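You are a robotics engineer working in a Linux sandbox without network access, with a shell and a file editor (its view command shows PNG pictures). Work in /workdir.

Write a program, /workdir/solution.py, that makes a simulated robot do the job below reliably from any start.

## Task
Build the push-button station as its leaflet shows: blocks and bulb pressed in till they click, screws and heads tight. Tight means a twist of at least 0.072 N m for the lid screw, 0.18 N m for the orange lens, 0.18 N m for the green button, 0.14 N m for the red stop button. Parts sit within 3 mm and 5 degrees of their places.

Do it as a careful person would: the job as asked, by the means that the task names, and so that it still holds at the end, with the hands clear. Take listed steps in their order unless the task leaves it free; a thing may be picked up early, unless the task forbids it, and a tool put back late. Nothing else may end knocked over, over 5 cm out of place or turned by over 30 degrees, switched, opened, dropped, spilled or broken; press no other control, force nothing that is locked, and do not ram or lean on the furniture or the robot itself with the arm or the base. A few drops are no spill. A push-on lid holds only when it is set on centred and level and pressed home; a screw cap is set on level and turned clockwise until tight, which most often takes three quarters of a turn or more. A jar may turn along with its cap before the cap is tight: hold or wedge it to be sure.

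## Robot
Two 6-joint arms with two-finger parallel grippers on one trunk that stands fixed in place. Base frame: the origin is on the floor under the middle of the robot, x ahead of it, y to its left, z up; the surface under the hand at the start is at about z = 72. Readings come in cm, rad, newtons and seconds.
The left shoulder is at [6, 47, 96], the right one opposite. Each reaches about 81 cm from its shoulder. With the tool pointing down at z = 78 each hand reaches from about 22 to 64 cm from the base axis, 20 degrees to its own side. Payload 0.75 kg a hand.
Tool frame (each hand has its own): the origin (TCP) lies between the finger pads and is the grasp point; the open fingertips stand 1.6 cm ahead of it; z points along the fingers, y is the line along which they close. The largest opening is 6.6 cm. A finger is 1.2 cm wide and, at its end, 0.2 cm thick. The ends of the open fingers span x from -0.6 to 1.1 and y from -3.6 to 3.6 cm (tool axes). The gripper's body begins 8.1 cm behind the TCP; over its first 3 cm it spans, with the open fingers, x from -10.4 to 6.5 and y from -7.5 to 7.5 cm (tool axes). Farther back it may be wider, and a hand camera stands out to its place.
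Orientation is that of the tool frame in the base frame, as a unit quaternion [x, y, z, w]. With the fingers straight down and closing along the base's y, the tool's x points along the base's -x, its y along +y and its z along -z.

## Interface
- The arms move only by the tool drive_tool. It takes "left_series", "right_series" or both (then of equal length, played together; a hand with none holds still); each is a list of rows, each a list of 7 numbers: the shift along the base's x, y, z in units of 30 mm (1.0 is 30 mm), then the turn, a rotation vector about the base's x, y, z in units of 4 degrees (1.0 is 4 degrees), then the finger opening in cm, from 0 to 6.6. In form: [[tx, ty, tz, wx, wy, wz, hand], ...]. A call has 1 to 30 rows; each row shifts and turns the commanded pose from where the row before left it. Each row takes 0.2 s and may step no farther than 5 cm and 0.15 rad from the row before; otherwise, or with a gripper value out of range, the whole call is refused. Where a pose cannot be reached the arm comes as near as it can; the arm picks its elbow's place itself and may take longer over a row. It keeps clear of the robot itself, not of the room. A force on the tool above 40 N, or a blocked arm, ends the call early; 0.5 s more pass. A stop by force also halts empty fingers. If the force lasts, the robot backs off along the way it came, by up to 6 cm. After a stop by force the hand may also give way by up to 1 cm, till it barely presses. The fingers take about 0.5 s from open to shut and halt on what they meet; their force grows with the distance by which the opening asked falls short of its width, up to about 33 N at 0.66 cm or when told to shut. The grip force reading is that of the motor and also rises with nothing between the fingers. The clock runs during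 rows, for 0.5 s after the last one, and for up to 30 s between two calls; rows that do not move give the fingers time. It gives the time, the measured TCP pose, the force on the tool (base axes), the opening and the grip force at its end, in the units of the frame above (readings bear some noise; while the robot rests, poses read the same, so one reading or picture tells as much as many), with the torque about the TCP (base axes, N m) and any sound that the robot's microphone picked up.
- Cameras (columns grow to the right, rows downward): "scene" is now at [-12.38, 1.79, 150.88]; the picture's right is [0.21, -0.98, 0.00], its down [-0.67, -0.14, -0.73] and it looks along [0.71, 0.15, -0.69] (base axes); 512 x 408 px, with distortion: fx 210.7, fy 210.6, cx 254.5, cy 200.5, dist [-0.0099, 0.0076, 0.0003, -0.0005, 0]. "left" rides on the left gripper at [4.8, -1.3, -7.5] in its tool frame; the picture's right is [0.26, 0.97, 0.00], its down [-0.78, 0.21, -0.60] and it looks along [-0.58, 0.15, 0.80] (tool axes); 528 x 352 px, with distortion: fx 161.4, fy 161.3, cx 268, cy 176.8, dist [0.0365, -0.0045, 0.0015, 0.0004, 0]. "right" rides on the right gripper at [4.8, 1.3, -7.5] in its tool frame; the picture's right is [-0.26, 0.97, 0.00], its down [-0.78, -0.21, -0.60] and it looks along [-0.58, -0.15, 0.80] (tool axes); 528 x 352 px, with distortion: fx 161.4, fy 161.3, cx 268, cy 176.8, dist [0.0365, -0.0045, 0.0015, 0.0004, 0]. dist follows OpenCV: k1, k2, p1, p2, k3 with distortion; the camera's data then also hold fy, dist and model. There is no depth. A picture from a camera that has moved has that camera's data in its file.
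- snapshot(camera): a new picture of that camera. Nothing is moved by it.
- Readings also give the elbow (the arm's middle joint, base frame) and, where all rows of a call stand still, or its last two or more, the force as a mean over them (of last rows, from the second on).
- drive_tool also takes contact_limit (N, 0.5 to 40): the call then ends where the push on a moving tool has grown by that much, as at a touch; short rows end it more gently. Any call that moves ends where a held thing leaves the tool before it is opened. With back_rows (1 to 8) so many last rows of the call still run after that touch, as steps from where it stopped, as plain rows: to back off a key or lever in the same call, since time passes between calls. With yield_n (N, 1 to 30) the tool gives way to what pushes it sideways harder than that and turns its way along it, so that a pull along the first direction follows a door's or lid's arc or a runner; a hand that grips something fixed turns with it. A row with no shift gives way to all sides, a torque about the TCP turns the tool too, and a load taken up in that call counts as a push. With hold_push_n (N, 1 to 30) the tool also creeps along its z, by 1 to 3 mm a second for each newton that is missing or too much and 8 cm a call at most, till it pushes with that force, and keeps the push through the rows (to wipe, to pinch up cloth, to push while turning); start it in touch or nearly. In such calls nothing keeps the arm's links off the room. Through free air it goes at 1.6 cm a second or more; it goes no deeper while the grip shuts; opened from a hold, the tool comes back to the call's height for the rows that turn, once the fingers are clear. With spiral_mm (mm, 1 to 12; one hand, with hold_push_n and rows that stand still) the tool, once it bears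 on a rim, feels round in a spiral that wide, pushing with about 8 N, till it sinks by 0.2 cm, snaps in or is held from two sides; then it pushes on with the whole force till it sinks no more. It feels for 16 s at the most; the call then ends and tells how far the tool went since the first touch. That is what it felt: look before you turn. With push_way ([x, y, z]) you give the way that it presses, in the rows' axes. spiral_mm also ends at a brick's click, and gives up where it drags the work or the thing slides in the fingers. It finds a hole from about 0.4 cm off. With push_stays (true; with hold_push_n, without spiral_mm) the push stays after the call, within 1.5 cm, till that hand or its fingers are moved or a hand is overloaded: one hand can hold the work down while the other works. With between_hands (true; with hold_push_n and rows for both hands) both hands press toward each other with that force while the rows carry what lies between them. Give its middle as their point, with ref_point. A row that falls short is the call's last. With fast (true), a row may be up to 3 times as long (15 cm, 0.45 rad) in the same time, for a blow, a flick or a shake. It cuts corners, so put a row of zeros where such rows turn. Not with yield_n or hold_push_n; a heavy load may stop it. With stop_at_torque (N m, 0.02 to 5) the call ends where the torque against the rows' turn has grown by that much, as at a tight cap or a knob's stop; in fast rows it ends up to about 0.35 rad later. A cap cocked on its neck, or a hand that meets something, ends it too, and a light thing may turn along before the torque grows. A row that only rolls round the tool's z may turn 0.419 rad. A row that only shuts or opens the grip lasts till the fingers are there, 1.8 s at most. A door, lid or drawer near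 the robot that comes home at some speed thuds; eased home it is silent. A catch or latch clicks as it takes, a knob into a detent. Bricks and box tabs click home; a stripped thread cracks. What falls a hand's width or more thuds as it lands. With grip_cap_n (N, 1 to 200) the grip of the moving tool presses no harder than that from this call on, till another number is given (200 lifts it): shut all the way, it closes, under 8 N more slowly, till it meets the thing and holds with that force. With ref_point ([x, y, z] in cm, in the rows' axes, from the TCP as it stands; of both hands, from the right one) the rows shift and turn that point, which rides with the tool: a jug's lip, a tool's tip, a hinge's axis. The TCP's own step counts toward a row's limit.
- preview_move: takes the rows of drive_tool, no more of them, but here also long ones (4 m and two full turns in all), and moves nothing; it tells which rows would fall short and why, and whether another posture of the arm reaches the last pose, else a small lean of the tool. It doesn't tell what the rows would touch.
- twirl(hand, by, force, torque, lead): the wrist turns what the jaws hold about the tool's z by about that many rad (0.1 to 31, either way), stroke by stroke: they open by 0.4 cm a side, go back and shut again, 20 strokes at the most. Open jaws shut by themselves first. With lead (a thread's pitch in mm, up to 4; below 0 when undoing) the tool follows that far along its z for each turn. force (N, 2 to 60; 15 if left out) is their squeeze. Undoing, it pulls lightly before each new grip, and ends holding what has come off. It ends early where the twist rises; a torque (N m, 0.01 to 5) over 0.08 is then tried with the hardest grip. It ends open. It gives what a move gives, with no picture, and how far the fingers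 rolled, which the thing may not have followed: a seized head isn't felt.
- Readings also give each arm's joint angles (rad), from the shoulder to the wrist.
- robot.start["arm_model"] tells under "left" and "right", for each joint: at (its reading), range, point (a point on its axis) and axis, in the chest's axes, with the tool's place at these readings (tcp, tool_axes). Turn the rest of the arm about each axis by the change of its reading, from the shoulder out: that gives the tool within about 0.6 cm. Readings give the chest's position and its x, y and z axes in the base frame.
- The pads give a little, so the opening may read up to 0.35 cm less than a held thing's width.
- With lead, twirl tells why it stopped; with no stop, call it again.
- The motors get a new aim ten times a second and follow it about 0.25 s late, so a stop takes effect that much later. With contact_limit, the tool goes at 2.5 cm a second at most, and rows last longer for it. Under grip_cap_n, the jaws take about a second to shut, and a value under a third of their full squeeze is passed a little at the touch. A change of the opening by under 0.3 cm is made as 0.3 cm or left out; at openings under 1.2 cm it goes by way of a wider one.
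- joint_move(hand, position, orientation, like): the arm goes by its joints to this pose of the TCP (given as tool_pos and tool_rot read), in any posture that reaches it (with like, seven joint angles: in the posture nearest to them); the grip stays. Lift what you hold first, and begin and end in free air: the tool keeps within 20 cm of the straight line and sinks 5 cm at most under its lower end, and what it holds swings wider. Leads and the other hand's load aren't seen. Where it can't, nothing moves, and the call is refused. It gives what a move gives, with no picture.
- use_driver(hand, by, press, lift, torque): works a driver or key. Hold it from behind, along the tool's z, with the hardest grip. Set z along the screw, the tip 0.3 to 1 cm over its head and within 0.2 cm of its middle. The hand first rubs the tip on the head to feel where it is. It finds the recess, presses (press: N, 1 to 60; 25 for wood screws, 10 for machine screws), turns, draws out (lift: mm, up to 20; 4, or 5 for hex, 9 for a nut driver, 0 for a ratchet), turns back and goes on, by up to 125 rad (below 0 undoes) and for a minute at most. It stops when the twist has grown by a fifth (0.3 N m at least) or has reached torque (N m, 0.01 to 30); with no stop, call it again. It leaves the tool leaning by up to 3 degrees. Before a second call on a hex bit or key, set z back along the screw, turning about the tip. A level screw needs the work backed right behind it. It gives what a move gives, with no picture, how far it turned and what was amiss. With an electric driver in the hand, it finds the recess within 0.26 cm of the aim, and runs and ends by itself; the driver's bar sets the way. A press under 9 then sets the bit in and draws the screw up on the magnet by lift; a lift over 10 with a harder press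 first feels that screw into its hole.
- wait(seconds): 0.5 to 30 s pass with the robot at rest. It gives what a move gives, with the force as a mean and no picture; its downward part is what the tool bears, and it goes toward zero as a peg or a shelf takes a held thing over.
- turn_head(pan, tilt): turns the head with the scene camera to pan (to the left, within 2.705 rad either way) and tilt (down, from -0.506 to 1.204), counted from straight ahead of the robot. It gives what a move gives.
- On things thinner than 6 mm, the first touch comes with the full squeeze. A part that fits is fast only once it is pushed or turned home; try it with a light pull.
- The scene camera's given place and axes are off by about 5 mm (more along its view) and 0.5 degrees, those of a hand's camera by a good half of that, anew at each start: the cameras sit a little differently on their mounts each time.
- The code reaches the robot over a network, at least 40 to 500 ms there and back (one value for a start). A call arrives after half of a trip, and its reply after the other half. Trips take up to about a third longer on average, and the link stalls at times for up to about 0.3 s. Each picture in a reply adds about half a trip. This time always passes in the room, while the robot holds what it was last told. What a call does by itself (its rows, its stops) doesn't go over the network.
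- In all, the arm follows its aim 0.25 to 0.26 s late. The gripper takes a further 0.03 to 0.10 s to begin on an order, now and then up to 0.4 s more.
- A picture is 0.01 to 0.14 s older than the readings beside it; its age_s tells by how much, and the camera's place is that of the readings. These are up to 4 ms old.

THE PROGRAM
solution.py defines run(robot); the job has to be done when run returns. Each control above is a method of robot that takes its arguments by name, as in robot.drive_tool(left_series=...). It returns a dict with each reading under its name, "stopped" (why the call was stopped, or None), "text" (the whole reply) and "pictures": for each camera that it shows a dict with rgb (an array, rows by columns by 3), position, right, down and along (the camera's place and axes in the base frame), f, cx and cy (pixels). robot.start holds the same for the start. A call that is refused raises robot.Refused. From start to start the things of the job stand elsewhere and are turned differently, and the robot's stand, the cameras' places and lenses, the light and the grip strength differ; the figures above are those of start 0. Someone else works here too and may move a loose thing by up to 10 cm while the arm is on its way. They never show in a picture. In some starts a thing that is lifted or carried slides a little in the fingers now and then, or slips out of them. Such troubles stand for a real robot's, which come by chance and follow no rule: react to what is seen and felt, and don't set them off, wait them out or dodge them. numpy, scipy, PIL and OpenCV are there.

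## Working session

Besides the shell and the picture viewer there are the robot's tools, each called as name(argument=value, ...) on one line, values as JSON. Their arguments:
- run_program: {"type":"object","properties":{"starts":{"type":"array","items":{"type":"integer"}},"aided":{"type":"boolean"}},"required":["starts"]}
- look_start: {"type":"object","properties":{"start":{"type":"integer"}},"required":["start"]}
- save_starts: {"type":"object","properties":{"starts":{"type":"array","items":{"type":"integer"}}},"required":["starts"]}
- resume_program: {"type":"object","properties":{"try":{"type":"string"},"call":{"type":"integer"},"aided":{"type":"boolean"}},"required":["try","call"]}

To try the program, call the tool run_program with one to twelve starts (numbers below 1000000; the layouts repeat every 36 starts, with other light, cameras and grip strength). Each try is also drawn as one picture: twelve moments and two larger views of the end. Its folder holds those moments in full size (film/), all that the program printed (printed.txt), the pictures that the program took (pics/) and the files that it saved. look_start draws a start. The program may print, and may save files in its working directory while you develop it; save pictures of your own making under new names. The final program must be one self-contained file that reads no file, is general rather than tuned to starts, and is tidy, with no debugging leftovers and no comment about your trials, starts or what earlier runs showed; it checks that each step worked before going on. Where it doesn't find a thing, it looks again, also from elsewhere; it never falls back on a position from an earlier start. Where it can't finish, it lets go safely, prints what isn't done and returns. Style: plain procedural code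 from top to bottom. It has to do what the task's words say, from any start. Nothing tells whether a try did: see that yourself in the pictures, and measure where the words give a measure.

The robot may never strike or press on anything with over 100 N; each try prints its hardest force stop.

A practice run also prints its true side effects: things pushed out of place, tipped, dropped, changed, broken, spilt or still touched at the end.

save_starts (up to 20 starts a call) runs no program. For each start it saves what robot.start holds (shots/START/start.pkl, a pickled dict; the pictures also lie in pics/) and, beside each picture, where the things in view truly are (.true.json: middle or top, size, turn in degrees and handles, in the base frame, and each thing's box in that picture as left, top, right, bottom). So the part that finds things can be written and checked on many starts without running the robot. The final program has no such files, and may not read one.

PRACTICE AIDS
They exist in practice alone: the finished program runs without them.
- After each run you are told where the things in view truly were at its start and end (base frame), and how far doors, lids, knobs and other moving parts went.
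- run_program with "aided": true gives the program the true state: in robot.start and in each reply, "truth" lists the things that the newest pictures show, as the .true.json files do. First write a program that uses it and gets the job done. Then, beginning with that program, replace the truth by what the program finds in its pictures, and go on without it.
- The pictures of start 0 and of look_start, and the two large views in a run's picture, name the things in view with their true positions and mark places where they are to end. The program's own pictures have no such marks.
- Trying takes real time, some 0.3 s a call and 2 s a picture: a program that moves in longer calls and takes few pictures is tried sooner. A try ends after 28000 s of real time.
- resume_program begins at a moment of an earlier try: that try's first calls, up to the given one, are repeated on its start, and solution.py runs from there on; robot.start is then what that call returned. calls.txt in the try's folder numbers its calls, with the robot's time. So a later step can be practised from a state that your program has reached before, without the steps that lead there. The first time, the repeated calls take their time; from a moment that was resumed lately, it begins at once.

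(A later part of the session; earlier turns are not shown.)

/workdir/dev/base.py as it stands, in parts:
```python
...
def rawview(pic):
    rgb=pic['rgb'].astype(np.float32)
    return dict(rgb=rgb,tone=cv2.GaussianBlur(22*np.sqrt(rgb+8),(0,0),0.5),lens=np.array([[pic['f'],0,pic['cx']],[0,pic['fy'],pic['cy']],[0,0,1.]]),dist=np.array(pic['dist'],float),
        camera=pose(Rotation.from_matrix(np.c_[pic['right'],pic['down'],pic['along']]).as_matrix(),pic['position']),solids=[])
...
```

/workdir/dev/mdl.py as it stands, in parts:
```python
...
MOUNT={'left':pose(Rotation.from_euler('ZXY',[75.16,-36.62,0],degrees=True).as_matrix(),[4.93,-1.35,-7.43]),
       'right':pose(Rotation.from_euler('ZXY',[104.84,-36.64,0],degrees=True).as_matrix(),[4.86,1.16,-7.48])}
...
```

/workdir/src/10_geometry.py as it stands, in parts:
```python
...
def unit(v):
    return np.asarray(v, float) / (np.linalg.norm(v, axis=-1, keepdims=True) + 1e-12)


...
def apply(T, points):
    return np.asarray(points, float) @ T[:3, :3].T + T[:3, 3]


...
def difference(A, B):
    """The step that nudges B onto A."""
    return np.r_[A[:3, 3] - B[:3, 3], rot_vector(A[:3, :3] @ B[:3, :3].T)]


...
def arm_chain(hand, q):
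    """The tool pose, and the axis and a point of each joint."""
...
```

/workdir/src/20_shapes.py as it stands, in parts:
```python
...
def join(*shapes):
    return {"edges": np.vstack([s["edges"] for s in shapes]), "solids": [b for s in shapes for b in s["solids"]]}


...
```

```bash
cd /workdir/dev && cat base.py mdl.py c1.py ex.py; cat ../solution.py
```

```text
import glob,os,sys,pickle,time,json
os.environ.setdefault('OPENBLAS_NUM_THREADS','1')
for _f in sorted(glob.glob(os.environ.get('SRC','/workdir/src')+'/*.py')): exec(compile(open(_f).read(),_f,'exec'))
np.set_printoptions(precision=3,suppress=True,linewidth=200)
def rawview(pic):
    rgb=pic['rgb'].astype(np.float32)
    return dict(rgb=rgb,tone=cv2.GaussianBlur(22*np.sqrt(rgb+8),(0,0),0.5),lens=np.array([[pic['f'],0,pic['cx']],[0,pic['fy'],pic['cy']],[0,0,1.]]),dist=np.array(pic['dist'],float),
        camera=pose(Rotation.from_matrix(np.c_[pic['right'],pic['down'],pic['along']]).as_matrix(),pic['position']),solids=[])
def draw(view,items,sc=2,crop=None,text='',flip=True,gamma=0.75):
    "items: (shape,T[,colour[,others]]); crop: (point3d, half)"
    im=(255*(np.clip(view['rgb'][...,::-1],0,255)/255.)**gamma).astype(np.uint8)
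    o=np.zeros(2)
    if crop is not None:
        c=project(view,crop[0])[0] if len(crop[0])==3 else np.array(crop[0]); hw=np.ones(2,int)*crop[1]
        o=np.round(c-hw); im=cv2.warpAffine(im,np.float32([[1,0,-o[0]],[0,1,-o[1]]]),tuple(int(k) for k in 2*hw))
    im=cv2.resize(im,None,fx=sc,fy=sc,interpolation=cv2.INTER_CUBIC)
    for it in items:
        sh,T=it[:2]; col=it[2] if len(it)>2 else (255,255,0)
        e=sh['edges'][visible_edges(view,sh,T,it[3] if len(it)>3 else ())]
        if not len(e): continue
        for u in project(view,apply(T,e[:,:3]))[0]:
            u=((u-o)+0.5)*sc-0.5
            cv2.circle(im,(int(round(u[0]*8)),int(round(u[1]*8))),5 if sc<3 else 8,col,-1,cv2.LINE_AA,3)
    if flip and view['rgb'].shape[0]==352: im=im[::-1,::-1].copy()
    for k,t in enumerate(text.split('\n')): cv2.putText(im,t,(4,14+14*k),0,0.45,(0,255,255),1)
    return im
def grid(ims,cols,out='/workdir/v/a.png'):
    H=max(i.shape[0] for i in ims);W=max(i.shape[1] for i in ims);R=(len(ims)+cols-1)//cols
    o=np.zeros((R*H,cols*W,3),np.uint8)
    for k,i in enumerate(ims): o[k//cols*H:k//cols*H+i.shape[0],k%cols*W:k%cols*W+i.shape[1]]=i
    cv2.imwrite(out,o)
from base import *
MOUNT={'left':pose(Rotation.from_euler('ZXY',[75.16,-36.62,0],degrees=True).as_matrix(),[4.93,-1.35,-7.43]),
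       'right':pose(Rotation.from_euler('ZXY',[104.84,-36.64,0],degrees=True).as_matrix(),[4.86,1.16,-7.48])}
def fingermask(g):
    out=[]
    for s in (1,-1):
        P=[(1.25,-.35,1.8),(-.1,-.35,1.9),(1.25,.6,1.8),(-.1,.6,1.9),(-1.6,.3,-5.4),(2.25,.15,-3.5),(2.25,2.3,-3.5),(-1.6,2.7,-5.4)]
        Q=[(2.25,.15,-3.5),(2.25,2.6,-3.5),(2.9,.3,-4.4),(2.9,2.8,-4.4),(2.7,.4,-6.9),(2.7,2.9,-6.9),(-1.6,.4,-6.9),(-1.6,2.9,-6.9),(-1.6,.3,-5.4)]
        for A in (P,Q): out+=hull((np.array(A)+[0,g/2,0])*[1,s,1])['solids']
    out+=filler((-2,1.5),(-8,8),(-9,-6.6))['solids']
    return {'edges':np.zeros((0,14)),'solids':out}
_fm={}
def logview(r):
    h=r['cam']; v=rawview(r['pictures'][h]); v['hand']=h
    if h!='scene':
        g=round(r['state'][h+'_finger_gap'],1)
        if g not in _fm: _fm[g]=fingermask(g)
        v['gap']=r['state'][h+'_finger_gap']; v['mask']=moved(_fm[g],inverse(MOUNT[h])); v['read']=v['camera']; setcam(v,v['camera'])
    return v
def setcam(v,C):
    v['camera']=C
    if 'mask' in v: v['solids']=moved(v['mask'],C)['solids']
D=dict(bz=0.9,pt=0.5,cx=0.0,cw=2.9,cl=8.8,ch=3.5,iw=2.5,il=6.6,hx=0.0,hy=7.7,hr=0.25,sp=4.4,sx=0.0,sw=2.0,sl=1.0,sw2=2.25,sl2=1.25,sz=1.2,
       lw=2.9,ll=8.8,lh=3.1,kx=0.5,kr=1.0,ki=0.7,kh=3.9,kp=4.4,lhx=0.0,lhy=7.7,lhr=0.27,pw=5.5,pl=11.5)
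if os.path.exists('/workdir/dev/dims.json'): D.update(json.load(open('/workdir/dev/dims.json')))
def board(d): return join(marking(rectangle((-16.5,16.5),(-37,37)),d['bz'],1.0))
def case(d):
    return join(marking(rectangle((-d['pw'],d['pw']),(-d['pl'],d['pl'])),d['pt'],0.4),filler((-5.5,5.5),(-11.5,11.5),(0,d['pt'])),
      prism(rectangle((d['cx']-d['cw'],d['cx']+d['cw']),(-d['cl'],d['cl'])),(d['pt'],d['ch']),0.4),
      *[filler(np.array(sorted((s*d['iw'],s*d['cw'])))+d['cx'],(-d['cl'],d['cl']),(0,d['ch'])) for s in (1,-1)],
      *[filler((d['cx']-d['cw'],d['cx']+d['cw']),sorted((s*d['il'],s*d['cl'])),(0,d['ch'])) for s in (1,-1)],
      *[marking(circle(d['hx'],s*d['hy'],d['hr'],10),d['ch']) for s in (1,-1)])
def lid(d):
    return join(box((-d['lw'],d['lw']),(-d['ll'],d['ll']),(0,d['lh']),0.4),
      *[moved(join(lathe([(d['kr'],d['lh']),(d['kr'],d['kh'])],(0,),24,0.3),marking(circle(0,0,d['ki'],16),d['kh'])),shift((d['kx'],k*d['kp'],0))) for k in (-1,0,1)],
      *[marking(circle(d['lhx'],s*d['lhy'],d['lhr'],10),d['lh']) for s in (1,-1)])
def truth(L,name):
    for r in L:
        for t in r.get('truth',[]):
            if t['name']==name: return t
def tpose(t,z=None): return pose(rot_z(radians(t['yaw']+90)),[t['centre'][0],t['centre'][1],t['foot_top_z'][0] if z is None else z])
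from mdl import *
run=sys.argv[1]
L=pickle.load(open(f'/workdir/runs/{run}/log.pkl','rb'))
S=join(moved(board(D),tpose(truth(L,'button kit board'))),moved(case(D),tpose(truth(L,'station case'))),moved(lid(D),tpose(truth(L,'station lid'))))
ims=[];out={};rng=np.random.default_rng(0)
for i,r in enumerate(L):
    if r['cam']=='scene' or r['tag'] in('grip','leaf') or (r['tag']=='finger' and i not in(0,33)): continue
    v=logview(r); C=v['camera']; Sc=moved(S,inverse(C)); t=time.time(); best=None
    for k in range(12):
        T0=nudge(C,np.r_[0,0,0,rng.normal(0,0.04,3)*(k>0)])
        T,f,n=fit([v],Sc,T0,near_pose(C,1,5),(14,8,4,2))
        if best is None or f>best[1]: best=(T,f,n)
        if best[1]>0.55 and k>1: break
    T,f,n=best
    C2=C@inverse(T)@C
    e=inverse(C@inverse(MOUNT[r['cam']]))@C2@inverse(MOUNT[r['cam']])
    print(i,r['tag'],r['cam'],round(f,2),int(n),'tool err',e[:3,3].round(2),np.degrees(rot_vector(e[:3,:3])).round(1),round((time.time()-t)/(k+1),2))
    setcam(v,C2); out[i]=(C2,f,n)
    ims.append(draw(v,[(S,np.eye(4))],1.5,text=str(i)))
pickle.dump(out,open(f'/workdir/runs/{run}/cams.pkl','wb'))
grid(ims[1:7],2)
import numpy as np, pickle, time, sys
from scipy.spatial.transform import Rotation as Rot
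from kin import *
np.set_printoptions(precision=3,suppress=True,linewidth=200)
DOWN=np.diag([-1.,1,-1])
def ori(yaw=0,tilt=0,roll=0):
    "yaw: azimuth the camera faces; tilt: fingers lean toward that azimuth"
    return rz(np.radians(yaw))@ry(-np.radians(tilt))@DOWN@rz(np.radians(roll))
def rv(R): return Rot.from_matrix(R).as_rotvec()
class X:
    def __init__(s,robot):
        s.robot=robot; s.r=robot.start; s.log=[]; s.moves=[]; s.g={h:6.6 for h in SIDE}
        if 'left_tool_pos' not in s.r: s.r=robot.wait(seconds=0.5)
        s.cmd={h:s.pose(h) for h in SIDE}
    def pose(s,h): return np.array(s.r[h+'_tool_pos']),fk(h,q6(s.r,h))[1]
    def q(s,h): return ik(h,*s.pose(h))
    def qc(s,h): return ik(h,*s.cmd[h])
    def note(s):
        return [l for l in s.r['text'].split('\n') if not l.startswith(('clock','left_','right_','chest','head pan','left joints','right joints'))]
    def path(s,h,poses,g=None,still=0,**kw):
        if g is not None: s.g[h]=g
        rows=[]
        for p,R in poses:
            p0,R0=s.cmd[h]
            rows.append(list((p-p0)/3)+list(np.degrees(rv(R@R0.T))/4)+[s.g[h]]); s.cmd[h]=(p,R)
        rows+=[[0]*6+[s.g[h]]]*still
        for i in range(0,len(rows),30):
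            s.r=s.robot.drive_tool(**{h+'_series':rows[i:i+30]},**kw)
            if s.note(): print('NOTE',s.note())
            if s.r['stopped']: print('STOP',s.r['stopped']); break
        s.moves.append(dict(h=h,cmd=s.cmd[h],r={k:v for k,v in s.r.items() if k not in('pictures','truth')},kw=kw))
        return s.r
    def goq(s,h,q,g=None,step=3.5,**kw):
        q0=s.qc(h); n=1
        while True:
            P=[fk(h,q0+(q-q0)*k/n) for k in range(n+1)]
            if all(np.linalg.norm(a[0]-b[0])<step and np.linalg.norm(rv(a[1]@b[1].T))<0.14 for a,b in zip(P,P[1:])): break
            n+=1
        return s.path(h,P[1:],g,**kw)
    def go(s,h,p,R,g=None,**kw):
        q=ik(h,p,R)
        if q is None or (q<LO).any() or (q>HI).any(): print('unreachable',h,np.round(p,1),q); return None
        return s.goq(h,q,g,**kw)
    def rel(s,h,d,g=None,step=3,**kw):
        d=np.array(d,float); n=int(max(1,np.ceil(np.linalg.norm(d)/step))); p,R=s.cmd[h]
        return s.path(h,[(p+d*k/n,R) for k in range(1,n+1)],g,**kw)
    def show(s,h,t=''):
        r=s.r; print(t,r['clock'],'cmd',s.cmd[h][0].round(2),'pos',r[h+'_tool_pos'],'F',r[h+'_wrist_force'],'M',r[h+'_moment'],'gap',r[h+'_finger_gap'],r[h+'_gripper_force'])
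    def snap(s,h,tag=''):
        r=s.robot.snapshot(camera=h); r=dict(r); r['state']={k:v for k,v in s.r.items() if k not in('pictures','truth')}; r['tag']=tag; r['cam']=h; s.log.append(r); return r
    def save(s): pickle.dump(s.log,open('log.pkl','wb')); pickle.dump(s.moves,open('moves.pkl','wb'))
import sys; sys.path.insert(0,'/workdir/dev')
from ex import *
def run(robot):
    t0=time.time()
    x=X(robot)
    for h in SIDE: x.cmd[h]=(x.cmd[h][0],DOWN)
    rng=np.random.default_rng(0)
    c=np.array([t for t in robot.start['truth'] if t['name']=='station case'][0]['centre'])
    x.go('right',[35,-35,100],ori())
    for h in SIDE:
        s=SIDE[h]
        x.go(h,[33,22*s,92],ori(-70*s,-35))
        for g in (6.6,5,3.5,2,1,0,6.6):
            x.path(h,[],g=g,still=4); x.snap(h,'finger'); x.show(h)
        n=0
        while n<26:
            p=np.array([c[0]+rng.uniform(-16,2),c[1]+s*rng.uniform(-5,14),rng.uniform(81,92) if n%3 else rng.uniform(92,104)])
            R=ori(-55*s+rng.uniform(-60,60),rng.uniform(-25,40),rng.uniform(-170,170) if n%2 else rng.uniform(-60,60))
            q=ik(h,p,R)
            if q is None or (q<LO+.1).any() or (q>HI-.1).any() or q[2]<0.5 or q[4]<0.3: continue
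            if (R@[-0.58,0,0.8])[2]>-0.55: continue
            x.go(h,p,R,still=2); x.snap(h,'cal'); n+=1
        x.go(h,[35,35*s,100],ori())
    x.snap('scene','scene')
    # look at the left gripper with the right camera
    x.go('right',[38,-16,104],ori(90,50))
    for yaw in (0,45,90,-45,-90,-135,-180):
        x.go('left',[38,6,92],ori(yaw,0),still=2); x.snap('right','grip'); x.snap('scene','grips')
    x.go('left',[38,6,92],ori(-90,0),g=0,still=2); x.snap('right','grip')
    x.go('right',[35,-35,100],ori())
    h='left'
    x.go(h,[c[0]+4.2,c[1]+10,82],ori(-45,15),g=0)
    x.rel(h,[0,0,-6]); x.show(h)
    for i in range(9):
        x.rel(h,[0,0,-1]); x.show(h); x.snap(h,'press')
    x.rel(h,[0,0,15]); x.show(h)
    x.save(); print('real',t0,time.time()-t0)
```

View /workdir/start0/pics/000_scene.png

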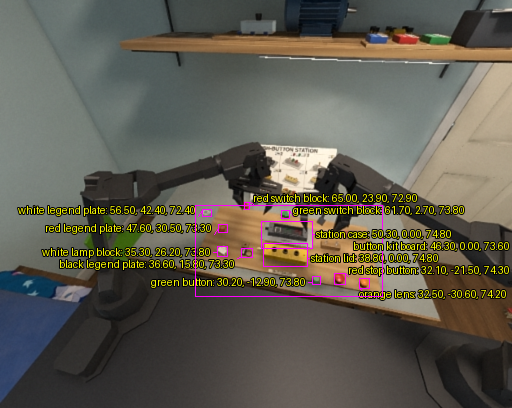

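```bash
cd /workdir/dev && for r in 007_start20 007_start10; do python c1.py $r > /tmp/c1_$r.txt & done; wait; python c1.py 007_start3 > /tmp/c1_007_start3.txt; head -30 /tmp/c1_007_start20.txt; grep -A22 "^7 \|start 7" ../v/truth.txt | head -40
```

```text
0 finger left 0.74 1107 tool err [ 0.2   0.14 -0.15] [1.5 0.1 3.5] 0.04
7 cal left 0.89 1055 tool err [-0.15  0.25  0.06] [-1.1  0.2  2.8] 0.03
8 cal left 0.64 1902 tool err [ 0.15  0.15 -0.17] [ 0.1 -1.5  2.5] 0.04
9 cal left 0.78 1466 tool err [0.04 0.37 0.03] [0.3 1.2 3. ] 0.03
10 cal left 0.83 2068 tool err [-0.05  0.33 -0.16] [-0.4  0.9  3.1] 0.04
11 cal left 0.75 1397 tool err [ 0.15  0.21 -0.27] [1.  0.2 2.5] 0.04
12 cal left 0.61 1871 tool err [ 0.16  0.02 -0.28] [-0.5  0.7  2.4] 0.04
13 cal left 0.78 1629 tool err [ 0.11  0.12 -0.18] [-0.1 -1.6  2.7] 0.04
14 cal left 0.71 2061 tool err [ 0.02  0.09 -0.23] [-0.7 -0.3  2.4] 0.04
15 cal left 0.76 1862 tool err [ 0.24  0.16 -0.23] [ 1.1 -0.6  2.8] 0.04
16 cal left 0.73 1522 tool err [ 0.29  0.12 -0.36] [ 1.3 -0.4  3.5] 0.05
17 cal left 0.65 1963 tool err [-0.1   0.18 -0.2 ] [-0.4  1.4  2.8] 0.03
18 cal left 0.72 2090 tool err [ 0.06 -0.01 -0.12] [-0.7 -1.2  2.8] 0.04
19 cal left 0.67 1443 tool err [ 0.04  0.12 -0.49] [1.3 0.1 2.8] 0.05
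20 cal left 0.73 2079 tool err [ 0.12  0.1  -0.34] [0.  0.9 2.9] 0.04
21 cal left 0.73 1763 tool err [ 0.17  0.41 -0.24] [0.8 1.  3.4] 0.04
22 cal left 0.8 1887 tool err [-0.13  0.08 -0.15] [-0.8  0.1  2.6] 0.04
23 cal left 0.71 1252 tool err [ 0.29  0.21 -0.11] [1.  0.  2.6] 0.04
24 cal left 0.65 1538 tool err [ 0.25  0.32 -0.7 ] [ 4.  -1.2  2.9] 0.03
25 cal left 0.73 1346 tool err [ 0.35  0.16 -0.26] [ 1.1 -1.3  3.5] 0.05
26 cal left 0.68 2177 tool err [-0.04  0.12 -0.26] [-1.2 -0.2  3.3] 0.03
27 cal left 0.69 1508 tool err [-0.01  0.44 -0.04] [0.6 1.1 2.6] 0.03
28 cal left 0.76 1495 tool err [ 0.29  0.31 -0.24] [1.4 0.1 3.5] 0.05
29 cal left 0.71 1889 tool err [ 0.13  0.2  -0.27] [ 1.1 -0.2  2.7] 0.04
30 cal left 0.78 1624 tool err [ 0.17  0.02 -0.2 ] [-0.6 -1.8  2.9] 0.04
31 cal left 0.78 1799 tool err [ 0.23  0.47 -0.31] [0.7 0.9 3.9] 0.04
32 cal left 0.68 1905 tool err [-0.1   0.13 -0.28] [-1.4  0.2  3. ] 0.04
33 finger right 0.75 996 tool err [ 0.24 -0.02 -0.31] [-0.5  1.4 -0.1] 0.03
40 cal right 0.72 1739 tool err [ 0.1  -0.12 -0.25] [ 0.3  1.2 -0.2] 0.04
41 cal right 0.7 1466 tool err [ 0.34  0.39 -0.26] [-1.4 -0.4 -0.3] 0.04
```

```bash
cd /workdir/dev && cat a1.py; head -c 1500 ../v/truth.txt; python - <<'E'
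import pickle
L=pickle.load(open('/workdir/runs/007_start20/log.pkl','rb'))
print(len(L)); r=L[8]; print(r.keys()); print(r['state'].keys()); print(r['truth'][:3]); print({k:v for k,v in r['pictures']['left'].items() if k!='rgb'})
E
```

```text
import sys; sys.path.insert(0,'/workdir/dev')
from ex import *
def qest(r,h):
    q=q6(r,h).copy(); q0=q.copy()
    Rm=Rot.from_quat(r[h+'_tool_rot']).as_matrix()
    for _ in range(2):
        p,R=fk(h,q); J=jac(h,q)
        A=np.vstack([J[:3]/0.012,J[3:]/0.0007,np.eye(6)/0.0005]); b=np.r_[(np.array(r[h+'_tool_pos'])-p)/0.012,rv(Rm@R.T)/0.0007,(q0-q)/0.0005]
        q=q+np.linalg.lstsq(A,b,rcond=None)[0]
    return q
def tau(r,h):
    J=jac(h,q6(r,h)).copy(); J[:3]/=100
    return J.T@np.r_[r[h+'_wrist_force'],r[h+'_moment']]
if __name__=='__main__':
  for run in sys.argv[1:]:
    M=pickle.load(open(f'runs/{run}/moves.pkl','rb'))
    prev=None;E=[];T=[]
    for k,m in enumerate(M):
        h=m['h']
        if h!='left': continue
        qc=ik(h,*m['cmd']); q=qest(m['r'],h)
        if prev is not None and run==sys.argv[1] and (k<42 or k>79): print(k,f'{(qc-prev)[0]*1000:6.0f}',np.round((qc-q)*1000,1),np.round(tau(m['r'],h),2))
        prev=qc;E.append(qc-q);T.append(tau(m['r'],h))
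    E=np.array(E);T=np.array(T)
    for j in range(6):
        c=np.polyfit(E[:,j],T[:,j],1); print(j,c,np.std(T[:,j]-np.polyval(c,E[:,j])))
--- 0
   black legend plate [36.6, 15.8, 73.3] [3.1, 4.5, 0.9] 177.0 0 [72.9, 73.8] 
   button kit board [46.3, 0.0, 73.6] [74.0, 33.0, 3.3] -90.0 0 [72.0, 75.3] 
   green button [30.2, -12.9, 73.8] [3.0, 3.0, 1.8] -150.0 0 [72.9, 74.7] 
   green switch block [61.7, 2.7, 73.8] [1.8, 3.8, 3.8] -10.0 90 [72.9, 74.7] 
   lid screw [47.3, -21.2, 74.9] [0.9, 0.9, 4.0] -90.0 0 [72.9, 76.9] 
   lid screw [47.3, -16.8, 74.9] [0.9, 0.9, 4.0] -90.0 0 [72.9, 76.9] 
   orange lens [32.5, -30.6, 74.2] [3.0, 3.0, 2.7] 160.0 0 [72.9, 75.6] 
   pilot bulb [39.7, 10.9, 73.5] [1.2, 1.2, 2.6] -71.0 90 [72.9, 74.1] 
   red legend plate [47.6, 30.5, 73.3] [3.1, 4.5, 0.9] -90.0 0 [72.9, 73.8] 
   red stop button [32.1, -21.5, 74.3] [3.8, 3.8, 2.9] -164.0 0 [72.9, 75.8] 
   red switch block [65.0, 23.9, 72.9] [1.8, 3.8, 3.8] 177.0 90 [72.0, 73.8] 
   station case [50.3, 0.0, 74.8] [23.0, 11.0, 3.9] -90.0 0 [72.9, 76.8] 
   station lid [38.8, 0.0, 74.8] [17.6, 5.8, 3.9] -90.0 0 [72.9, 76.8] 
   white lamp block [35.3, 26.2, 73.8] [1.8, 3.8, 3.3] 158.0 90 [72.9, 74.7] 
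   white legend plate [56.5, 42.4, 72.4] [3.1, 4.5, 0.9] -24.0 0 [72.0, 72.9] 
--- 1
   black legend plate [30.7, 21.3, 73.3] [3.1, 4.5, 0.9] 160.0 0 [72.9, 73.8] 
   button kit board [41.3, -5.0, 73.6] [74.0, 33.0, 3.3] -90.0 0 [72.0, 75.3] 
   green button [24.9, -34.8, 73.8] [3.0, 3.0, 1.8] 138.0 0 [72.9, 74.7] 
   green switch block [56.1, -3.7, 73.8] [1.8, 3.8, 3.8] -89.0 90 [72.9, 74.7] 
   lid screw [42.3, -26.2, 74.9] [0.9, 0.991
dict_keys(['stopped', 'text', 'taken', 'truth', 'pictures', 'state', 'tag', 'cam'])
dict_keys(['stopped', 'text', 'clock', 'left_tool_pos', 'left_tool_rot', 'left_wrist_force', 'left_mean force', 'left_moment', 'left_finger_gap', 'left_gripper_force', 'left_joint angles', 'left_elbow', 'right_tool_pos', 'right_tool_rot', 'right_wrist_force', 'right_mean force', 'right_moment', 'right_finger_gap', 'right_gripper_force', 'right_joint angles', 'right_elbow', "left joints allow a turn about the tool's z of", 'chest position', 'chest axes', 'head pan, tilt'])
[{'name': 'station lid', 'centre': [33.8, 0.0, 74.8], 'size': [17.6, 5.8, 3.9], 'yaw': -90.0, 'tilt': 0, 'foot_top_z': [72.9, 76.8]}, {'name': 'white legend plate', 'centre': [54.7, 40.2, 72.4], 'size': [3.1, 4.5, 0.9], 'yaw': -5.0, 'tilt': 0, 'foot_top_z': [72.0, 72.9]}, {'name': 'black legend plate', 'centre': [29.9, 27.9, 73.3], 'size': [3.1, 4.5, 0.9], 'yaw': 55.0, 'tilt': 0, 'foot_top_z': [72.9, 73.8]}]
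{'position': array([38.37,  8.71, 87.25]), 'right': array([ 0.7078, -0.6847,  0.1735]), 'down': array([-0.5287, -0.3508,  0.7729]), 'along': array([-0.4684, -0.6389, -0.6103]), 'f': 161.4, 'cx': 268.0, 'cy': 176.8, 'fy': 161.3, 'dist': array([ 0.0365, -0.0045,  0.0015,  0.0004,  0.    ]), 'model': 'radial', 'age_s': 0.127}
```

```bash
cd /workdir/dev && cat > e1.py <<'E'
from mdl import *
def qof(st,h): return np.array(st[h+'_joint angles'])[[0,1,3,4,5,6]]
def gtau(h,q):
    T,ax,pt=arm_chain(h,q); g=np.array([0,0,-9.81])
    sh,el,wr=pt[0],pt[2],pt[3]
    bodies=[(1,0.79,sh+(el-sh)*0.68),(2,0.32,el+(wr-el)*0.35),(3,0.41,el+(wr-el)*0.84),(4,0.115,wr+T[:3,2]*4.7),(5,0.65,apply(T,[0.6,0,-10.5]))]
    return np.array([sum(ax[j]@np.cross((c-pt[j])/100,m*g) for b,m,c in bodies if b>=j) for j in range(6)])
def feats(h,q,prev,use):
    T,ax,pt=arm_chain(h,q); C=T@MOUNT[h]; c=C[:3,3]
    J=np.vstack([np.cross(ax,c-pt).T,ax.T]); tau=gtau(h,q); F={}
    for k in range(3): F[f'bs{k}']=(np.r_[np.eye(3)[k],0,0,0],0.3)
    for k in range(2): F[f'br{k}']=(np.r_[np.cross(np.eye(3)[k],c-pt[0]),np.eye(3)[k]]/57.3,1)
    for j in range(6):
        F[f'of{j+1}']=(J[:,j]/57.3,3)
        F[f'sc{j+1}']=(J[:,j]*(q[j]-[0.9,.4,1.2,0,1.3,0][j])/57.3,1)
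        F[f'si{j+1}']=(J[:,j]*sin(q[j])/57.3,1);F[f'si{j+1}c']=(J[:,j]*cos(q[j])/57.3,1)
        if j: F[f'gr{j+1}']=(J[:,j]*tau[j]/57.3,[0,.3,.5,2,2,10][j]); F[f'bl{j+1}']=(J[:,j]*np.tanh(tau[j]/[1,1,1,.05,.05,.01][j])/57.3,1)
        F[f'mv{j+1}']=(-J[:,j]*np.sign(q[j]-prev[j])/57.3,1)
    for k,v in enumerate((pt[2]-pt[0],pt[3]-pt[2])): F[f'ln{k}']=(np.r_[unit(v),0,0,0],0.3)
    for k in range(3):
        F[f'ms{k}']=(np.r_[T[:3,k],0,0,0],0.3); F[f'mr{k}']=(np.r_[0,0,0,T[:3,k]]/57.3,0.4)
    return {k:v for k,v in F.items() if k[:2] in use or k in use}
def data(run,h):
    L=pickle.load(open(f'/workdir/runs/{run}/log.pkl','rb')); cams=pickle.load(open(f'/workdir/runs/{run}/cams.pkl','rb')); out=[]
    for i,(C,f,n) in cams.items():
        r=L[i]
        if r['cam']==h and r['tag']=='cal' and f>0.5:
            out.append((qof(r['state'],h),qof(L[i-1]['state'],h),difference(C,rawview(r['pictures'][h])['camera']),i))
    return out
if __name__=='__main__':
  for run in ('007_start13','007_start20','007_start10','007_start3'):
    for h in SIDE:
        d=data(run,h); print(run,h,len(d))
        for use in sys.argv[1:]:
            use=use.split(',')
            Fs=[feats(h,q,p,use) for q,p,e,i in d]; names=list(Fs[0]); sd=np.array([Fs[0][k][1] for k in names])
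            A=np.array([[F[k][0] for k in names] for F in Fs]).transpose(0,2,1); b=np.array([e for q,p,e,i in d]); W=1/np.r_[[.07]*3,[.003]*3]; w=np.ones(len(d))
            for it in range(5):
                AA=(A*W[:,None]*w[:,None,None]).reshape(-1,len(names)); bb=(b*W*w[:,None]).ravel()
                x=np.linalg.solve(AA.T@AA+np.diag(1/sd**2),AA.T@bb); res=b-A@x; w=1/np.sqrt(1+((res*W)**2).mean(1)/4)
            print('  ',use,'med',np.median(abs(res[:,:3]),0)*1.48,np.degrees(np.median(abs(res[:,3:]),0))*1.48)
        print('     ',' '.join(f'{k}={v:.2f}' for k,v in zip(names,x)))
E
python e1.py of,ms,mr of,ms,mr,gr of,ms,mr,gr,bl of,ms,mr,gr,mv of,ms,mr,gr,sc of,ms,mr,gr,si of,ms,mr,gr,bs,br,ln,bl
```

```text
007_start13 left 26
   ['of', 'ms', 'mr'] med [0.153 0.134 0.127] [0.183 0.211 0.212]
   ['of', 'ms', 'mr', 'gr'] med [0.171 0.133 0.091] [0.219 0.279 0.181]
   ['of', 'ms', 'mr', 'gr', 'bl'] med [0.17  0.132 0.093] [0.226 0.284 0.177]
   ['of', 'ms', 'mr', 'gr', 'mv'] med [0.143 0.144 0.08 ] [0.164 0.276 0.163]
   ['of', 'ms', 'mr', 'gr', 'sc'] med [0.088 0.098 0.088] [0.199 0.243 0.203]
   ['of', 'ms', 'mr', 'gr', 'si'] med [0.078 0.083 0.082] [0.199 0.274 0.19 ]
   ['of', 'ms', 'mr', 'gr', 'bs', 'br', 'ln', 'bl'] med [0.07  0.063 0.069] [0.138 0.158 0.085]
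      bs0=0.63 bs1=0.13 bs2=0.14 br0=0.32 br1=0.05 of1=0.16 of2=0.28 gr2=-0.02 bl2=0.03 of3=-0.58 gr3=0.09 bl3=-0.07 of4=-0.45 gr4=-0.19 bl4=-0.00 of5=2.64 gr5=-0.35 bl5=0.02 of6=3.44 gr6=-0.80 bl6=-0.04 ln0=0.08 ln1=0.10 ms0=0.13 mr0=0.00 ms1=0.21 mr1=-0.03 ms2=-0.76 mr2=-0.10
007_start13 right 26
   ['of', 'ms', 'mr'] med [0.036 0.147 0.076] [0.262 0.203 0.11 ]
   ['of', 'ms', 'mr', 'gr'] med [0.041 0.134 0.069] [0.284 0.285 0.117]
   ['of', 'ms', 'mr', 'gr', 'bl'] med [0.04  0.14  0.068] [0.285 0.255 0.149]
   ['of', 'ms', 'mr', 'gr', 'mv'] med [0.054 0.121 0.073] [0.281 0.291 0.13 ]
   ['of', 'ms', 'mr', 'gr', 'sc'] med [0.057 0.135 0.062] [0.291 0.284 0.124]
   ['of', 'ms', 'mr', 'gr', 'si'] med [0.059 0.128 0.06 ] [0.307 0.284 0.135]
   ['of', 'ms', 'mr', 'gr', 'bs', 'br', 'ln', 'bl'] med [0.069 0.062 0.077] [0.12  0.23  0.082]
      bs0=0.74 bs1=-0.39 bs2=0.26 br0=-0.30 br1=0.45 of1=-0.83 of2=0.41 gr2=-0.05 bl2=0.05 of3=-0.30 gr3=0.01 bl3=-0.04 of4=3.01 gr4=-0.80 bl4=0.01 of5=2.11 gr5=-0.64 bl5=0.03 of6=-2.62 gr6=3.28 bl6=-0.07 ln0=0.17 ln1=-0.13 ms0=-0.42 mr0=-0.09 ms1=0.18 mr1=-0.01 ms2=0.47 mr2=-0.09
007_start20 left 26
   ['of', 'ms', 'mr'] med [0.082 0.074 0.068] [0.109 0.194 0.125]
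   ['of', 'ms', 'mr', 'gr'] med [0.079 0.067 0.087] [0.136 0.194 0.114]
   ['of', 'ms', 'mr', 'gr', 'bl'] med [0.077 0.069 0.079] [0.122 0.204 0.117]
   ['of', 'ms', 'mr', 'gr', 'mv'] med [0.065 0.064 0.083] [0.118 0.172 0.116]
   ['of', 'ms', 'mr', 'gr', 'sc'] med [0.073 0.051 0.055] [0.129 0.18  0.137]
   ['of', 'ms', 'mr', 'gr', 'si'] med [0.076 0.054 0.044] [0.126 0.171 0.109]
   ['of', 'ms', 'mr', 'gr', 'bs', 'br', 'ln', 'bl'] med [0.056 0.055 0.083] [0.113 0.172 0.107]
      bs0=0.08 bs1=0.08 bs2=0.21 br0=0.46 br1=0.79 of1=-0.39 of2=-0.56 gr2=-0.00 bl2=-0.06 of3=-0.15 gr3=-0.03 bl3=-0.03 of4=0.96 gr4=-0.42 bl4=-0.03 of5=0.62 gr5=-0.70 bl5=0.09 of6=-3.57 gr6=-0.84 bl6=0.02 ln0=-0.06 ln1=0.05 ms0=0.13 mr0=0.03 ms1=0.17 mr1=-0.28 ms2=-0.06 mr2=0.03
007_start20 right 26
   ['of', 'ms', 'mr'] med [0.045 0.063 0.045] [0.113 0.085 0.055]
   ['of', 'ms', 'mr', 'gr'] med [0.037 0.068 0.051] [0.101 0.089 0.051]
   ['of', 'ms', 'mr', 'gr', 'bl'] med [0.035 0.068 0.052] [0.094 0.084 0.043]
   ['of', 'ms', 'mr', 'gr', 'mv'] med [0.028 0.066 0.043] [0.092 0.106 0.053]
   ['of', 'ms', 'mr', 'gr', 'sc'] med [0.043 0.069 0.055] [0.089 0.098 0.055]
   ['of', 'ms', 'mr', 'gr', 'si'] med [0.038 0.066 0.059] [0.086 0.089 0.056]
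   ['of', 'ms', 'mr', 'gr', 'bs', 'br', 'ln', 'bl'] med [0.048 0.044 0.038] [0.095 0.08  0.06 ]
      bs0=0.22 bs1=-0.03 bs2=0.13 br0=-0.17 br1=-0.02 of1=-0.11 of2=0.34 gr2=-0.02 bl2=0.04 of3=0.09 gr3=-0.11 bl3=0.01 of4=0.11 gr4=-0.08 bl4=0.00 of5=1.07 gr5=-0.37 bl5=0.06 of6=-0.33 gr6=-0.60 bl6=-0.03 ln0=0.07 ln1=-0.03 ms0=0.05 mr0=-0.07 ms1=0.16 mr1=0.16 ms2=-0.18 mr2=-0.03
007_start10 left 26
   ['of', 'ms', 'mr'] med [0.061 0.062 0.067] [0.129 0.197 0.104]
   ['of', 'ms', 'mr', 'gr'] med [0.063 0.052 0.06 ] [0.108 0.196 0.105]
   ['of', 'ms', 'mr', 'gr', 'bl'] med [0.06  0.053 0.064] [0.098 0.182 0.103]
   ['of', 'ms', 'mr', 'gr', 'mv'] med [0.082 0.041 0.057] [0.102 0.192 0.102]
   ['of', 'ms', 'mr', 'gr', 'sc'] med [0.082 0.05  0.066] [0.1   0.203 0.107]
   ['of', 'ms', 'mr', 'gr', 'si'] med [0.079 0.046 0.065] [0.103 0.183 0.098]
   ['of', 'ms', 'mr', 'gr', 'bs', 'br', 'ln', 'bl'] med [0.07  0.041 0.053] [0.098 0.157 0.078]
      bs0=0.26 bs1=-0.09 bs2=0.06 br0=0.55 br1=0.19 of1=-0.63 of2=-0.30 gr2=0.02 bl2=-0.03 of3=0.15 gr3=-0.09 bl3=0.01 of4=1.46 gr4=-0.58 bl4=-0.00 of5=0.77 gr5=-0.72 bl5=0.06 of6=-0.91 gr6=5.01 bl6=-0.02 ln0=-0.13 ln1=-0.05 ms0=-0.23 mr0=-0.02 ms1=0.02 mr1=-0.20 ms2=-0.33 mr2=0.02
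007_start10 right 26
   ['of', 'ms', 'mr'] med [0.073 0.079 0.117] [0.128 0.207 0.136]
   ['of', 'ms', 'mr', 'gr'] med [0.08  0.091 0.095] [0.161 0.183 0.139]
   ['of', 'ms', 'mr', 'gr', 'bl'] med [0.084 0.088 0.093] [0.144 0.216 0.142]
   ['of', 'ms', 'mr', 'gr', 'mv'] med [0.065 0.065 0.083] [0.15  0.197 0.098]
   ['of', 'ms', 'mr', 'gr', 'sc'] med [0.056 0.065 0.098] [0.165 0.181 0.115]
   ['of', 'ms', 'mr', 'gr', 'si'] med [0.06  0.053 0.097] [0.133 0.179 0.14 ]
   ['of', 'ms', 'mr', 'gr', 'bs', 'br', 'ln', 'bl'] med [0.058 0.053 0.055] [0.072 0.111 0.071]
      bs0=-0.51 bs1=-0.16 bs2=0.27 br0=-0.42 br1=-0.24 of1=-1.22 of2=0.11 gr2=0.01 bl2=0.01 of3=0.08 gr3=-0.08 bl3=0.02 of4=3.23 gr4=-0.28 bl4=0.00 of5=-1.27 gr5=-0.53 bl5=0.08 of6=-1.58 gr6=0.23 bl6=-0.05 ln0=-0.09 ln1=0.03 ms0=0.16 mr0=0.09 ms1=-0.07 mr1=0.05 ms2=-0.25 mr2=-0.01
007_start3 left 26
   ['of', 'ms', 'mr'] med [0.106 0.099 0.066] [0.134 0.211 0.155]
   ['of', 'ms', 'mr', 'gr'] med [0.125 0.12  0.058] [0.122 0.24  0.147]
   ['of', 'ms', 'mr', 'gr', 'bl'] med [0.122 0.117 0.056] [0.111 0.246 0.147]
   ['of', 'ms', 'mr', 'gr', 'mv'] med [0.107 0.101 0.066] [0.141 0.222 0.13 ]
   ['of', 'ms', 'mr', 'gr', 'sc'] med [0.102 0.082 0.058] [0.138 0.266 0.144]
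   ['of', 'ms', 'mr', 'gr', 'si'] med [0.094 0.083 0.051] [0.142 0.254 0.122]
   ['of', 'ms', 'mr', 'gr', 'bs', 'br', 'ln', 'bl'] med [0.063 0.055 0.05 ] [0.074 0.206 0.111]
      bs0=0.45 bs1=-0.02 bs2=-0.05 br0=0.43 br1=0.42 of1=-0.14 of2=-0.74 gr2=-0.00 bl2=-0.08 of3=0.32 gr3=0.03 bl3=0.03 of4=0.37 gr4=-0.49 bl4=-0.00 of5=0.80 gr5=-0.46 bl5=0.06 of6=-3.08 gr6=-0.09 bl6=-0.02 ln0=-0.01 ln1=-0.02 ms0=-0.02 mr0=0.02 ms1=-0.01 mr1=0.04 ms2=0.13 mr2=0.06
007_start3 right 26
   ['of', 'ms', 'mr'] med [0.099 0.124 0.062] [0.192 0.189 0.124]
   ['of', 'ms', 'mr', 'gr'] med [0.085 0.121 0.058] [0.145 0.186 0.118]
   ['of', 'ms', 'mr', 'gr', 'bl'] med [0.086 0.118 0.065] [0.145 0.188 0.127]
   ['of', 'ms', 'mr', 'gr', 'mv'] med [0.102 0.107 0.06 ] [0.181 0.227 0.157]
   ['of', 'ms', 'mr', 'gr', 'sc'] med [0.096 0.11  0.053] [0.144 0.234 0.136]
   ['of', 'ms', 'mr', 'gr', 'si'] med [0.101 0.114 0.045] [0.145 0.209 0.132]
   ['of', 'ms', 'mr', 'gr', 'bs', 'br', 'ln', 'bl'] med [0.086 0.045 0.05 ] [0.109 0.162 0.121]
      bs0=-0.69 bs1=0.13 bs2=0.24 br0=-0.53 br1=0.49 of1=0.58 of2=-0.43 gr2=0.01 bl2=-0.05 of3=-0.20 gr3=0.00 bl3=-0.02 of4=-1.72 gr4=-0.76 bl4=0.02 of5=-1.66 gr5=-0.47 bl5=0.06 of6=-1.18 gr6=2.83 bl6=-0.01 ln0=0.02 ln1=-0.00 ms0=0.12 mr0=0.11 ms1=0.41 mr1=-0.11 ms2=-0.57 mr2=-0.08
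```

```bash
cd /workdir/dev && cat show.py && python show.py ../runs/005_start7/log.pkl ../v/a.png 2 2 20,0,500,300 30 31 32 33
```

```text
import sys,cv2,numpy as np,pickle
# show.py log.pkl out cols scale x0,y0,x1,y1 idx...   (crop in the upright picture)
L=pickle.load(open(sys.argv[1],'rb')); out,cols,sc=sys.argv[2],int(sys.argv[3]),float(sys.argv[4])
x0,y0,x1,y1=map(int,sys.argv[5].split(','))
idx=[]
for a in sys.argv[6:]:
    if '-' in a: i,j=a.split('-'); idx+=range(int(i),int(j)+1)
    elif a.isdigit(): idx.append(int(a))
    else: idx+=[i for i,r in enumerate(L) if r['tag']==a]
ims=[]
for i in idx:
    r=L[i]; im=r['pictures'][r['cam']]['rgb'][...,::-1]
    if r['cam']!='scene': im=im[::-1,::-1]
    im=cv2.resize(im[y0:y1,x0:x1],None,fx=sc,fy=sc,interpolation=cv2.INTER_CUBIC)
    im=(255*(im/255.)**0.75).astype(np.uint8)
    cv2.putText(im,f"{i} {r['tag']}",(4,14),0,0.45,(0,255,255),1); ims.append(im)
H=max(i.shape[0] for i in ims);W=max(i.shape[1] for i in ims);R=(len(ims)+cols-1)//cols
o=np.zeros((R*H,cols*W,3),np.uint8)
for k,i in enumerate(ims): o[k//cols*H:k//cols*H+i.shape[0],k%cols*W:k%cols*W+i.shape[1]]=i
cv2.imwrite(out,o)
```

View /workdir/v/a.png

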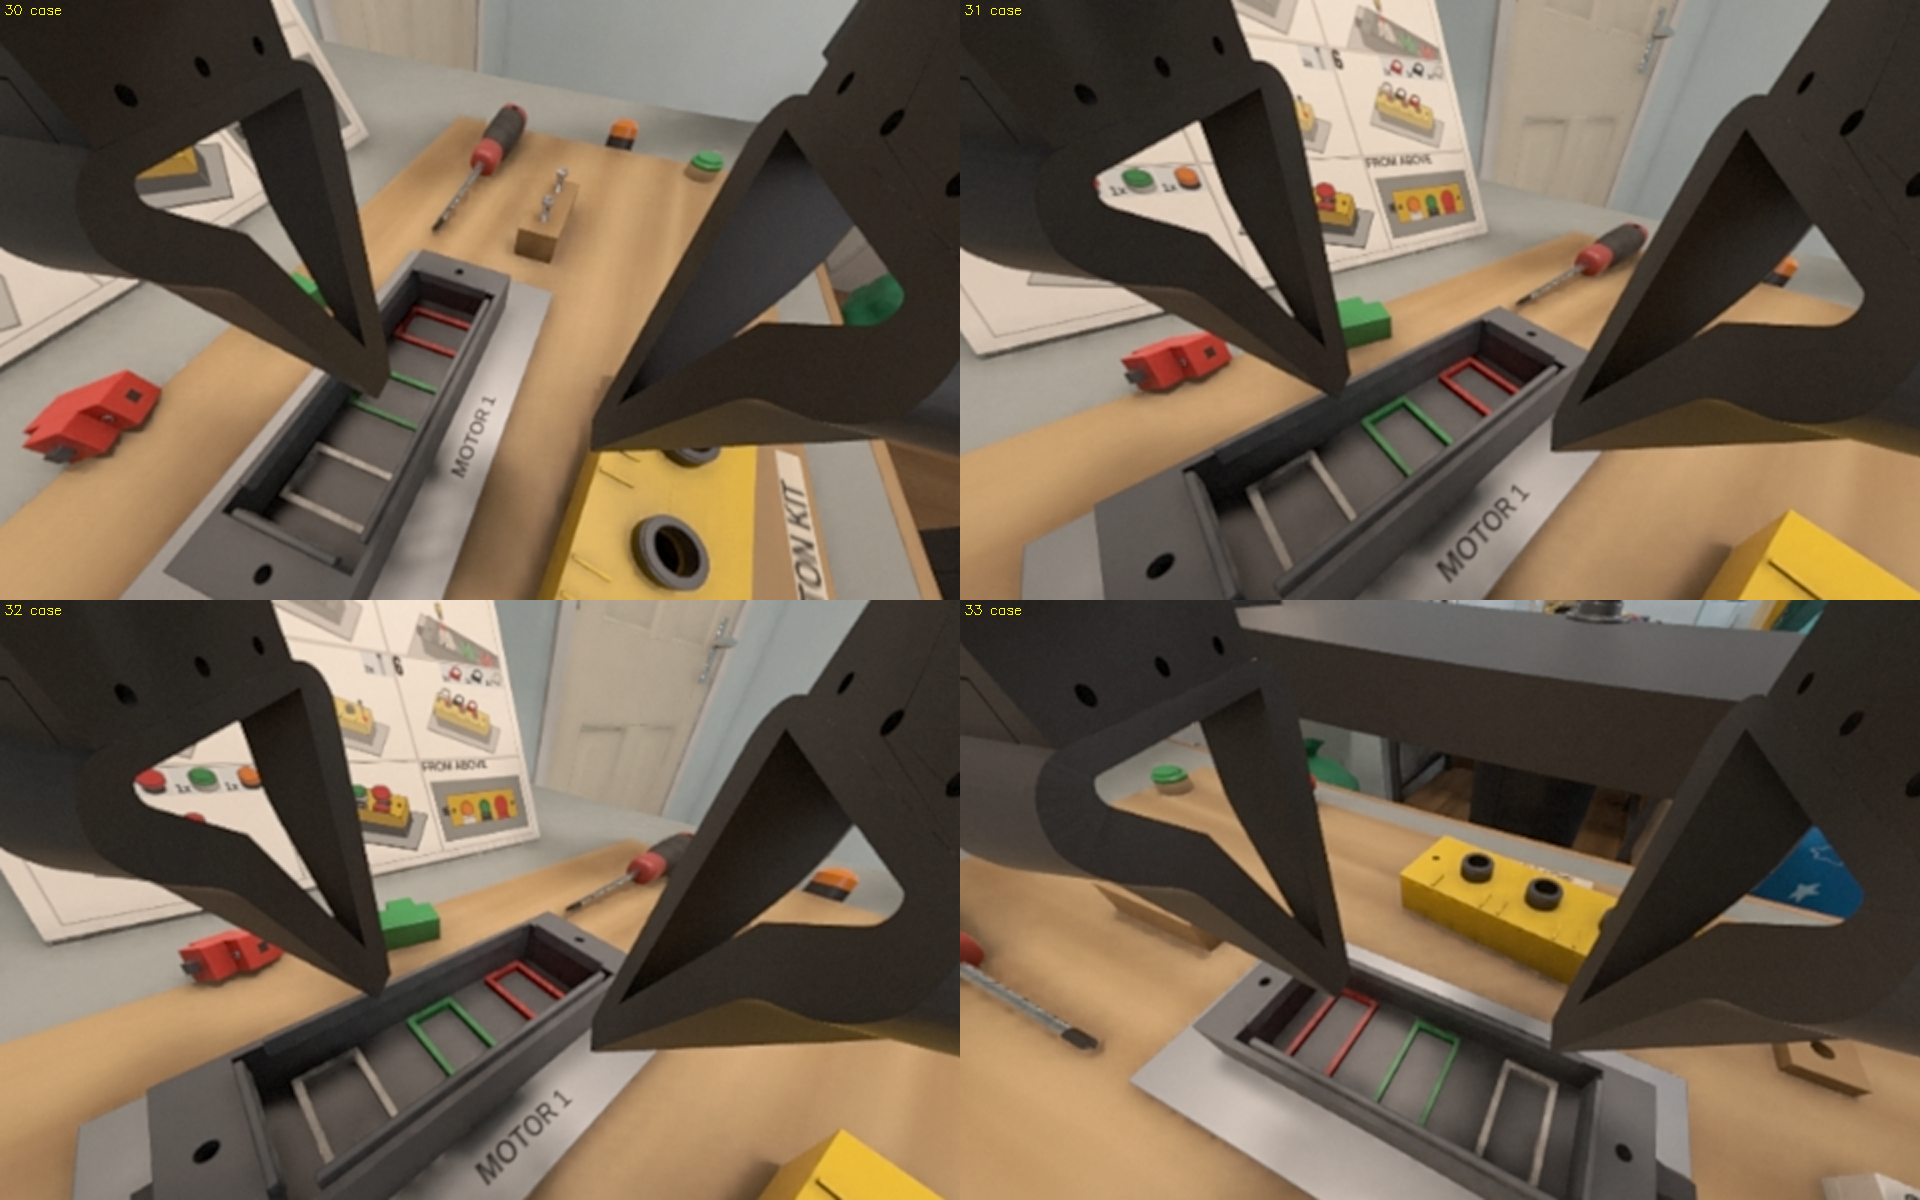

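```bash
cd /workdir && cat dev/f2.py; python dev/f2.py 2>&1 | tail -30; cd dev; python show.py ../runs/007_start20/log.pkl ../v/a.png 1 3 0,0,528,260 0 33
```

```text
from base import *
L=pickle.load(open('/workdir/runs/007_start13/log.pkl','rb'))
# nominal mount
for h in SIDE:
    Ts=[]
    for s in (13,3,10,20):
        TT=[]
        for r in pickle.load(open(f'/workdir/runs/007_start{s}/log.pkl','rb')):
            if r['cam']==h:
                st=r['state']; T=pose(Rotation.from_quat(st[h+'_tool_rot']).as_matrix(),st[h+'_tool_pos'])
                TT.append(inverse(T)@rawview(r['pictures'][h])['camera'])
        TT=np.array(TT); print(h,s,TT[:,:3,3].mean(0),TT[:,:3,3].std(0),Rotation.from_matrix(TT[:,:3,:3]).mean().as_euler('ZXY',degrees=True),Rotation.from_matrix(TT[:,:3,:3]).as_euler('ZXY',degrees=True).std(0))
        Ts+=list(TT)
    Ts=np.array(Ts)
    if h=='left': M=pose(Rotation.from_matrix(Ts[:,:3,:3]).mean().as_matrix(),Ts[:,:3,3].mean(0))
v=rawview(L[0]['pictures']['left']); v['camera']=M
F={'A':[(650,81),(950,160),(724,858),(885,900)],'B':[(648,118),(932,195),(719,897),(869,935)],'C':[(612,150),(967,232),(697,930),(895,973)],
'D':[(397,517),(1047,580),None,(940,1322)],'E1':[(219,420),(1257,556),(481,1205),(1103,1286)],'E2':[(285,503),(1166,600),(497,1278),(1031,1338)],'E3':[(330,565),(1098,634),(511,1333),(976,1378)],
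'F':[(370,560),(1058,622),None,(946,1366)],'G':[(450,158),(1140,308),(627,945),(1025,1040)],'H':[(222,313),(1292,486),(494,1107),(1132,1214)],'Ho':[None,(1476,518),(150,1060),(1330,1246)],'I':[(420,270),(1120,385),None,(1003,1118)]}
def px(u): return [(u[0]+.5)/3-.5,(u[1]%756+.5)/3-.5+100]
for k,obs in F.items():
    A=[];b=[]
    for j,u in enumerate(obs):
        if u is None: continue
        sg=-1 if j%2==0 else 1; g=(6.6,3.5)[j//2]
        d=rays(v,px(u))[0]*[1,sg,1]; e=M[:3,3]*[1,sg,1]-[0,g/2,0]
        P=np.eye(3)-np.outer(d,d); A.append(np.c_[P,sg*P[:,1]]*[1,1,1,0]); b.append(P@e)
    s=np.linalg.lstsq(np.vstack(A),np.concatenate(b),rcond=None); print(k,s[0][:3],np.abs(np.vstack(A)@s[0]-np.concatenate(b)).max())
# outline of right finger on its pad plane
for u in [(950,160),(932,195),(965,380),(1003,560),(1020,605),(1058,622),(1040,230),(1140,308),(1200,312),(1270,335),(1310,385),(1318,430),(1292,486),(1430,678),(1078,692)]:
    d=rays(v,px(u))[0]; e=M[:3,3]; print(u,e+d*(3.3-e[1])/d[1])
print('----')
from scipy.optimize import least_squares
K=list(F)
def res(x):
    v['camera']=nudge(M,x[:6]); r=[x[:3]/0.2,x[3:6]/0.005]
    for i,k in enumerate(K):
        P=x[7+3*i:10+3*i]
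        for j,u in enumerate(F[k]):
            if u is None: continue
            sg=-1 if j%2==0 else 1; g=(6.6,3.5)[j//2]
            r.append((project(v,(P+[0,x[6]*g/2,0])*[1,sg,1])[0]-px(u))/0.5)
    r.append([(x[9]-1.6)/0.05])
    return np.concatenate(r)
x0=np.r_[np.zeros(6),1,np.tile([0,0.5,-2],len(K))]
s=least_squares(res,x0); print(s.x[:3],np.degrees(s.x[3:6]),s.x[6],np.sqrt(2*s.cost/len(s.fun)))
for i,k in enumerate(K): print(k,s.x[7+3*i:10+3*i])
ims=[draw(rawview(L[i]['pictures']['left']),[],4,((264,160),(66,44)),flip=False,gamma=.5) for i in (1,2,3,4,5)]+[draw(rawview(L[i]['pictures']['right']),[],4,((264,160),(66,44)),flip=False,gamma=.5) for i in (35,36,37,38)]
grid(ims,3)
I [ 0.236  1.231 -3.054] 0.15377961570981458
(950, 160) [0.571 3.3   2.636]
(932, 195) [-0.438  3.3    2.658]
(965, 380) [-1.427  3.3   -2.007]
(1003, 560) [-1.865  3.3   -4.631]
(1020, 605) [-1.785  3.3   -5.153]
(1058, 622) [-1.158  3.3   -5.484]
(1040, 230) [ 1.541  3.3   -1.375]
(1140, 308) [ 2.05   3.3   -3.509]
(1200, 312) [ 2.516  3.3   -4.   ]
(1270, 335) [ 2.822  3.3   -4.548]
(1310, 385) [ 2.762  3.3   -5.001]
(1318, 430) [ 2.569  3.3   -5.264]
(1292, 486) [ 2.126  3.3   -5.474]
(1430, 678) [ 2.04   3.3   -6.545]
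(1078, 692) [-1.226  3.3   -6.05 ]
----
[ 0.     0.251 -0.03 ] [-0.058 -0.004 -0.206] 0.933960775143335 1.2984160583759117
A [1.044 0.021 1.602]
B [ 0.212 -0.006  1.588]
C [ 0.489  0.144 -0.222]
D [-1.266  0.625 -5.089]
E1 [ 1.368  0.726 -5.681]
E2 [ 0.257  0.72  -5.675]
E3 [-0.807  0.68  -5.697]
F [-1.32   0.627 -5.473]
G [ 2.116  0.477 -3.564]
H [ 1.999  0.731 -5.392]
Ho [ 2.054  2.456 -5.429]
I [ 1.062  0.724 -3.868]
```

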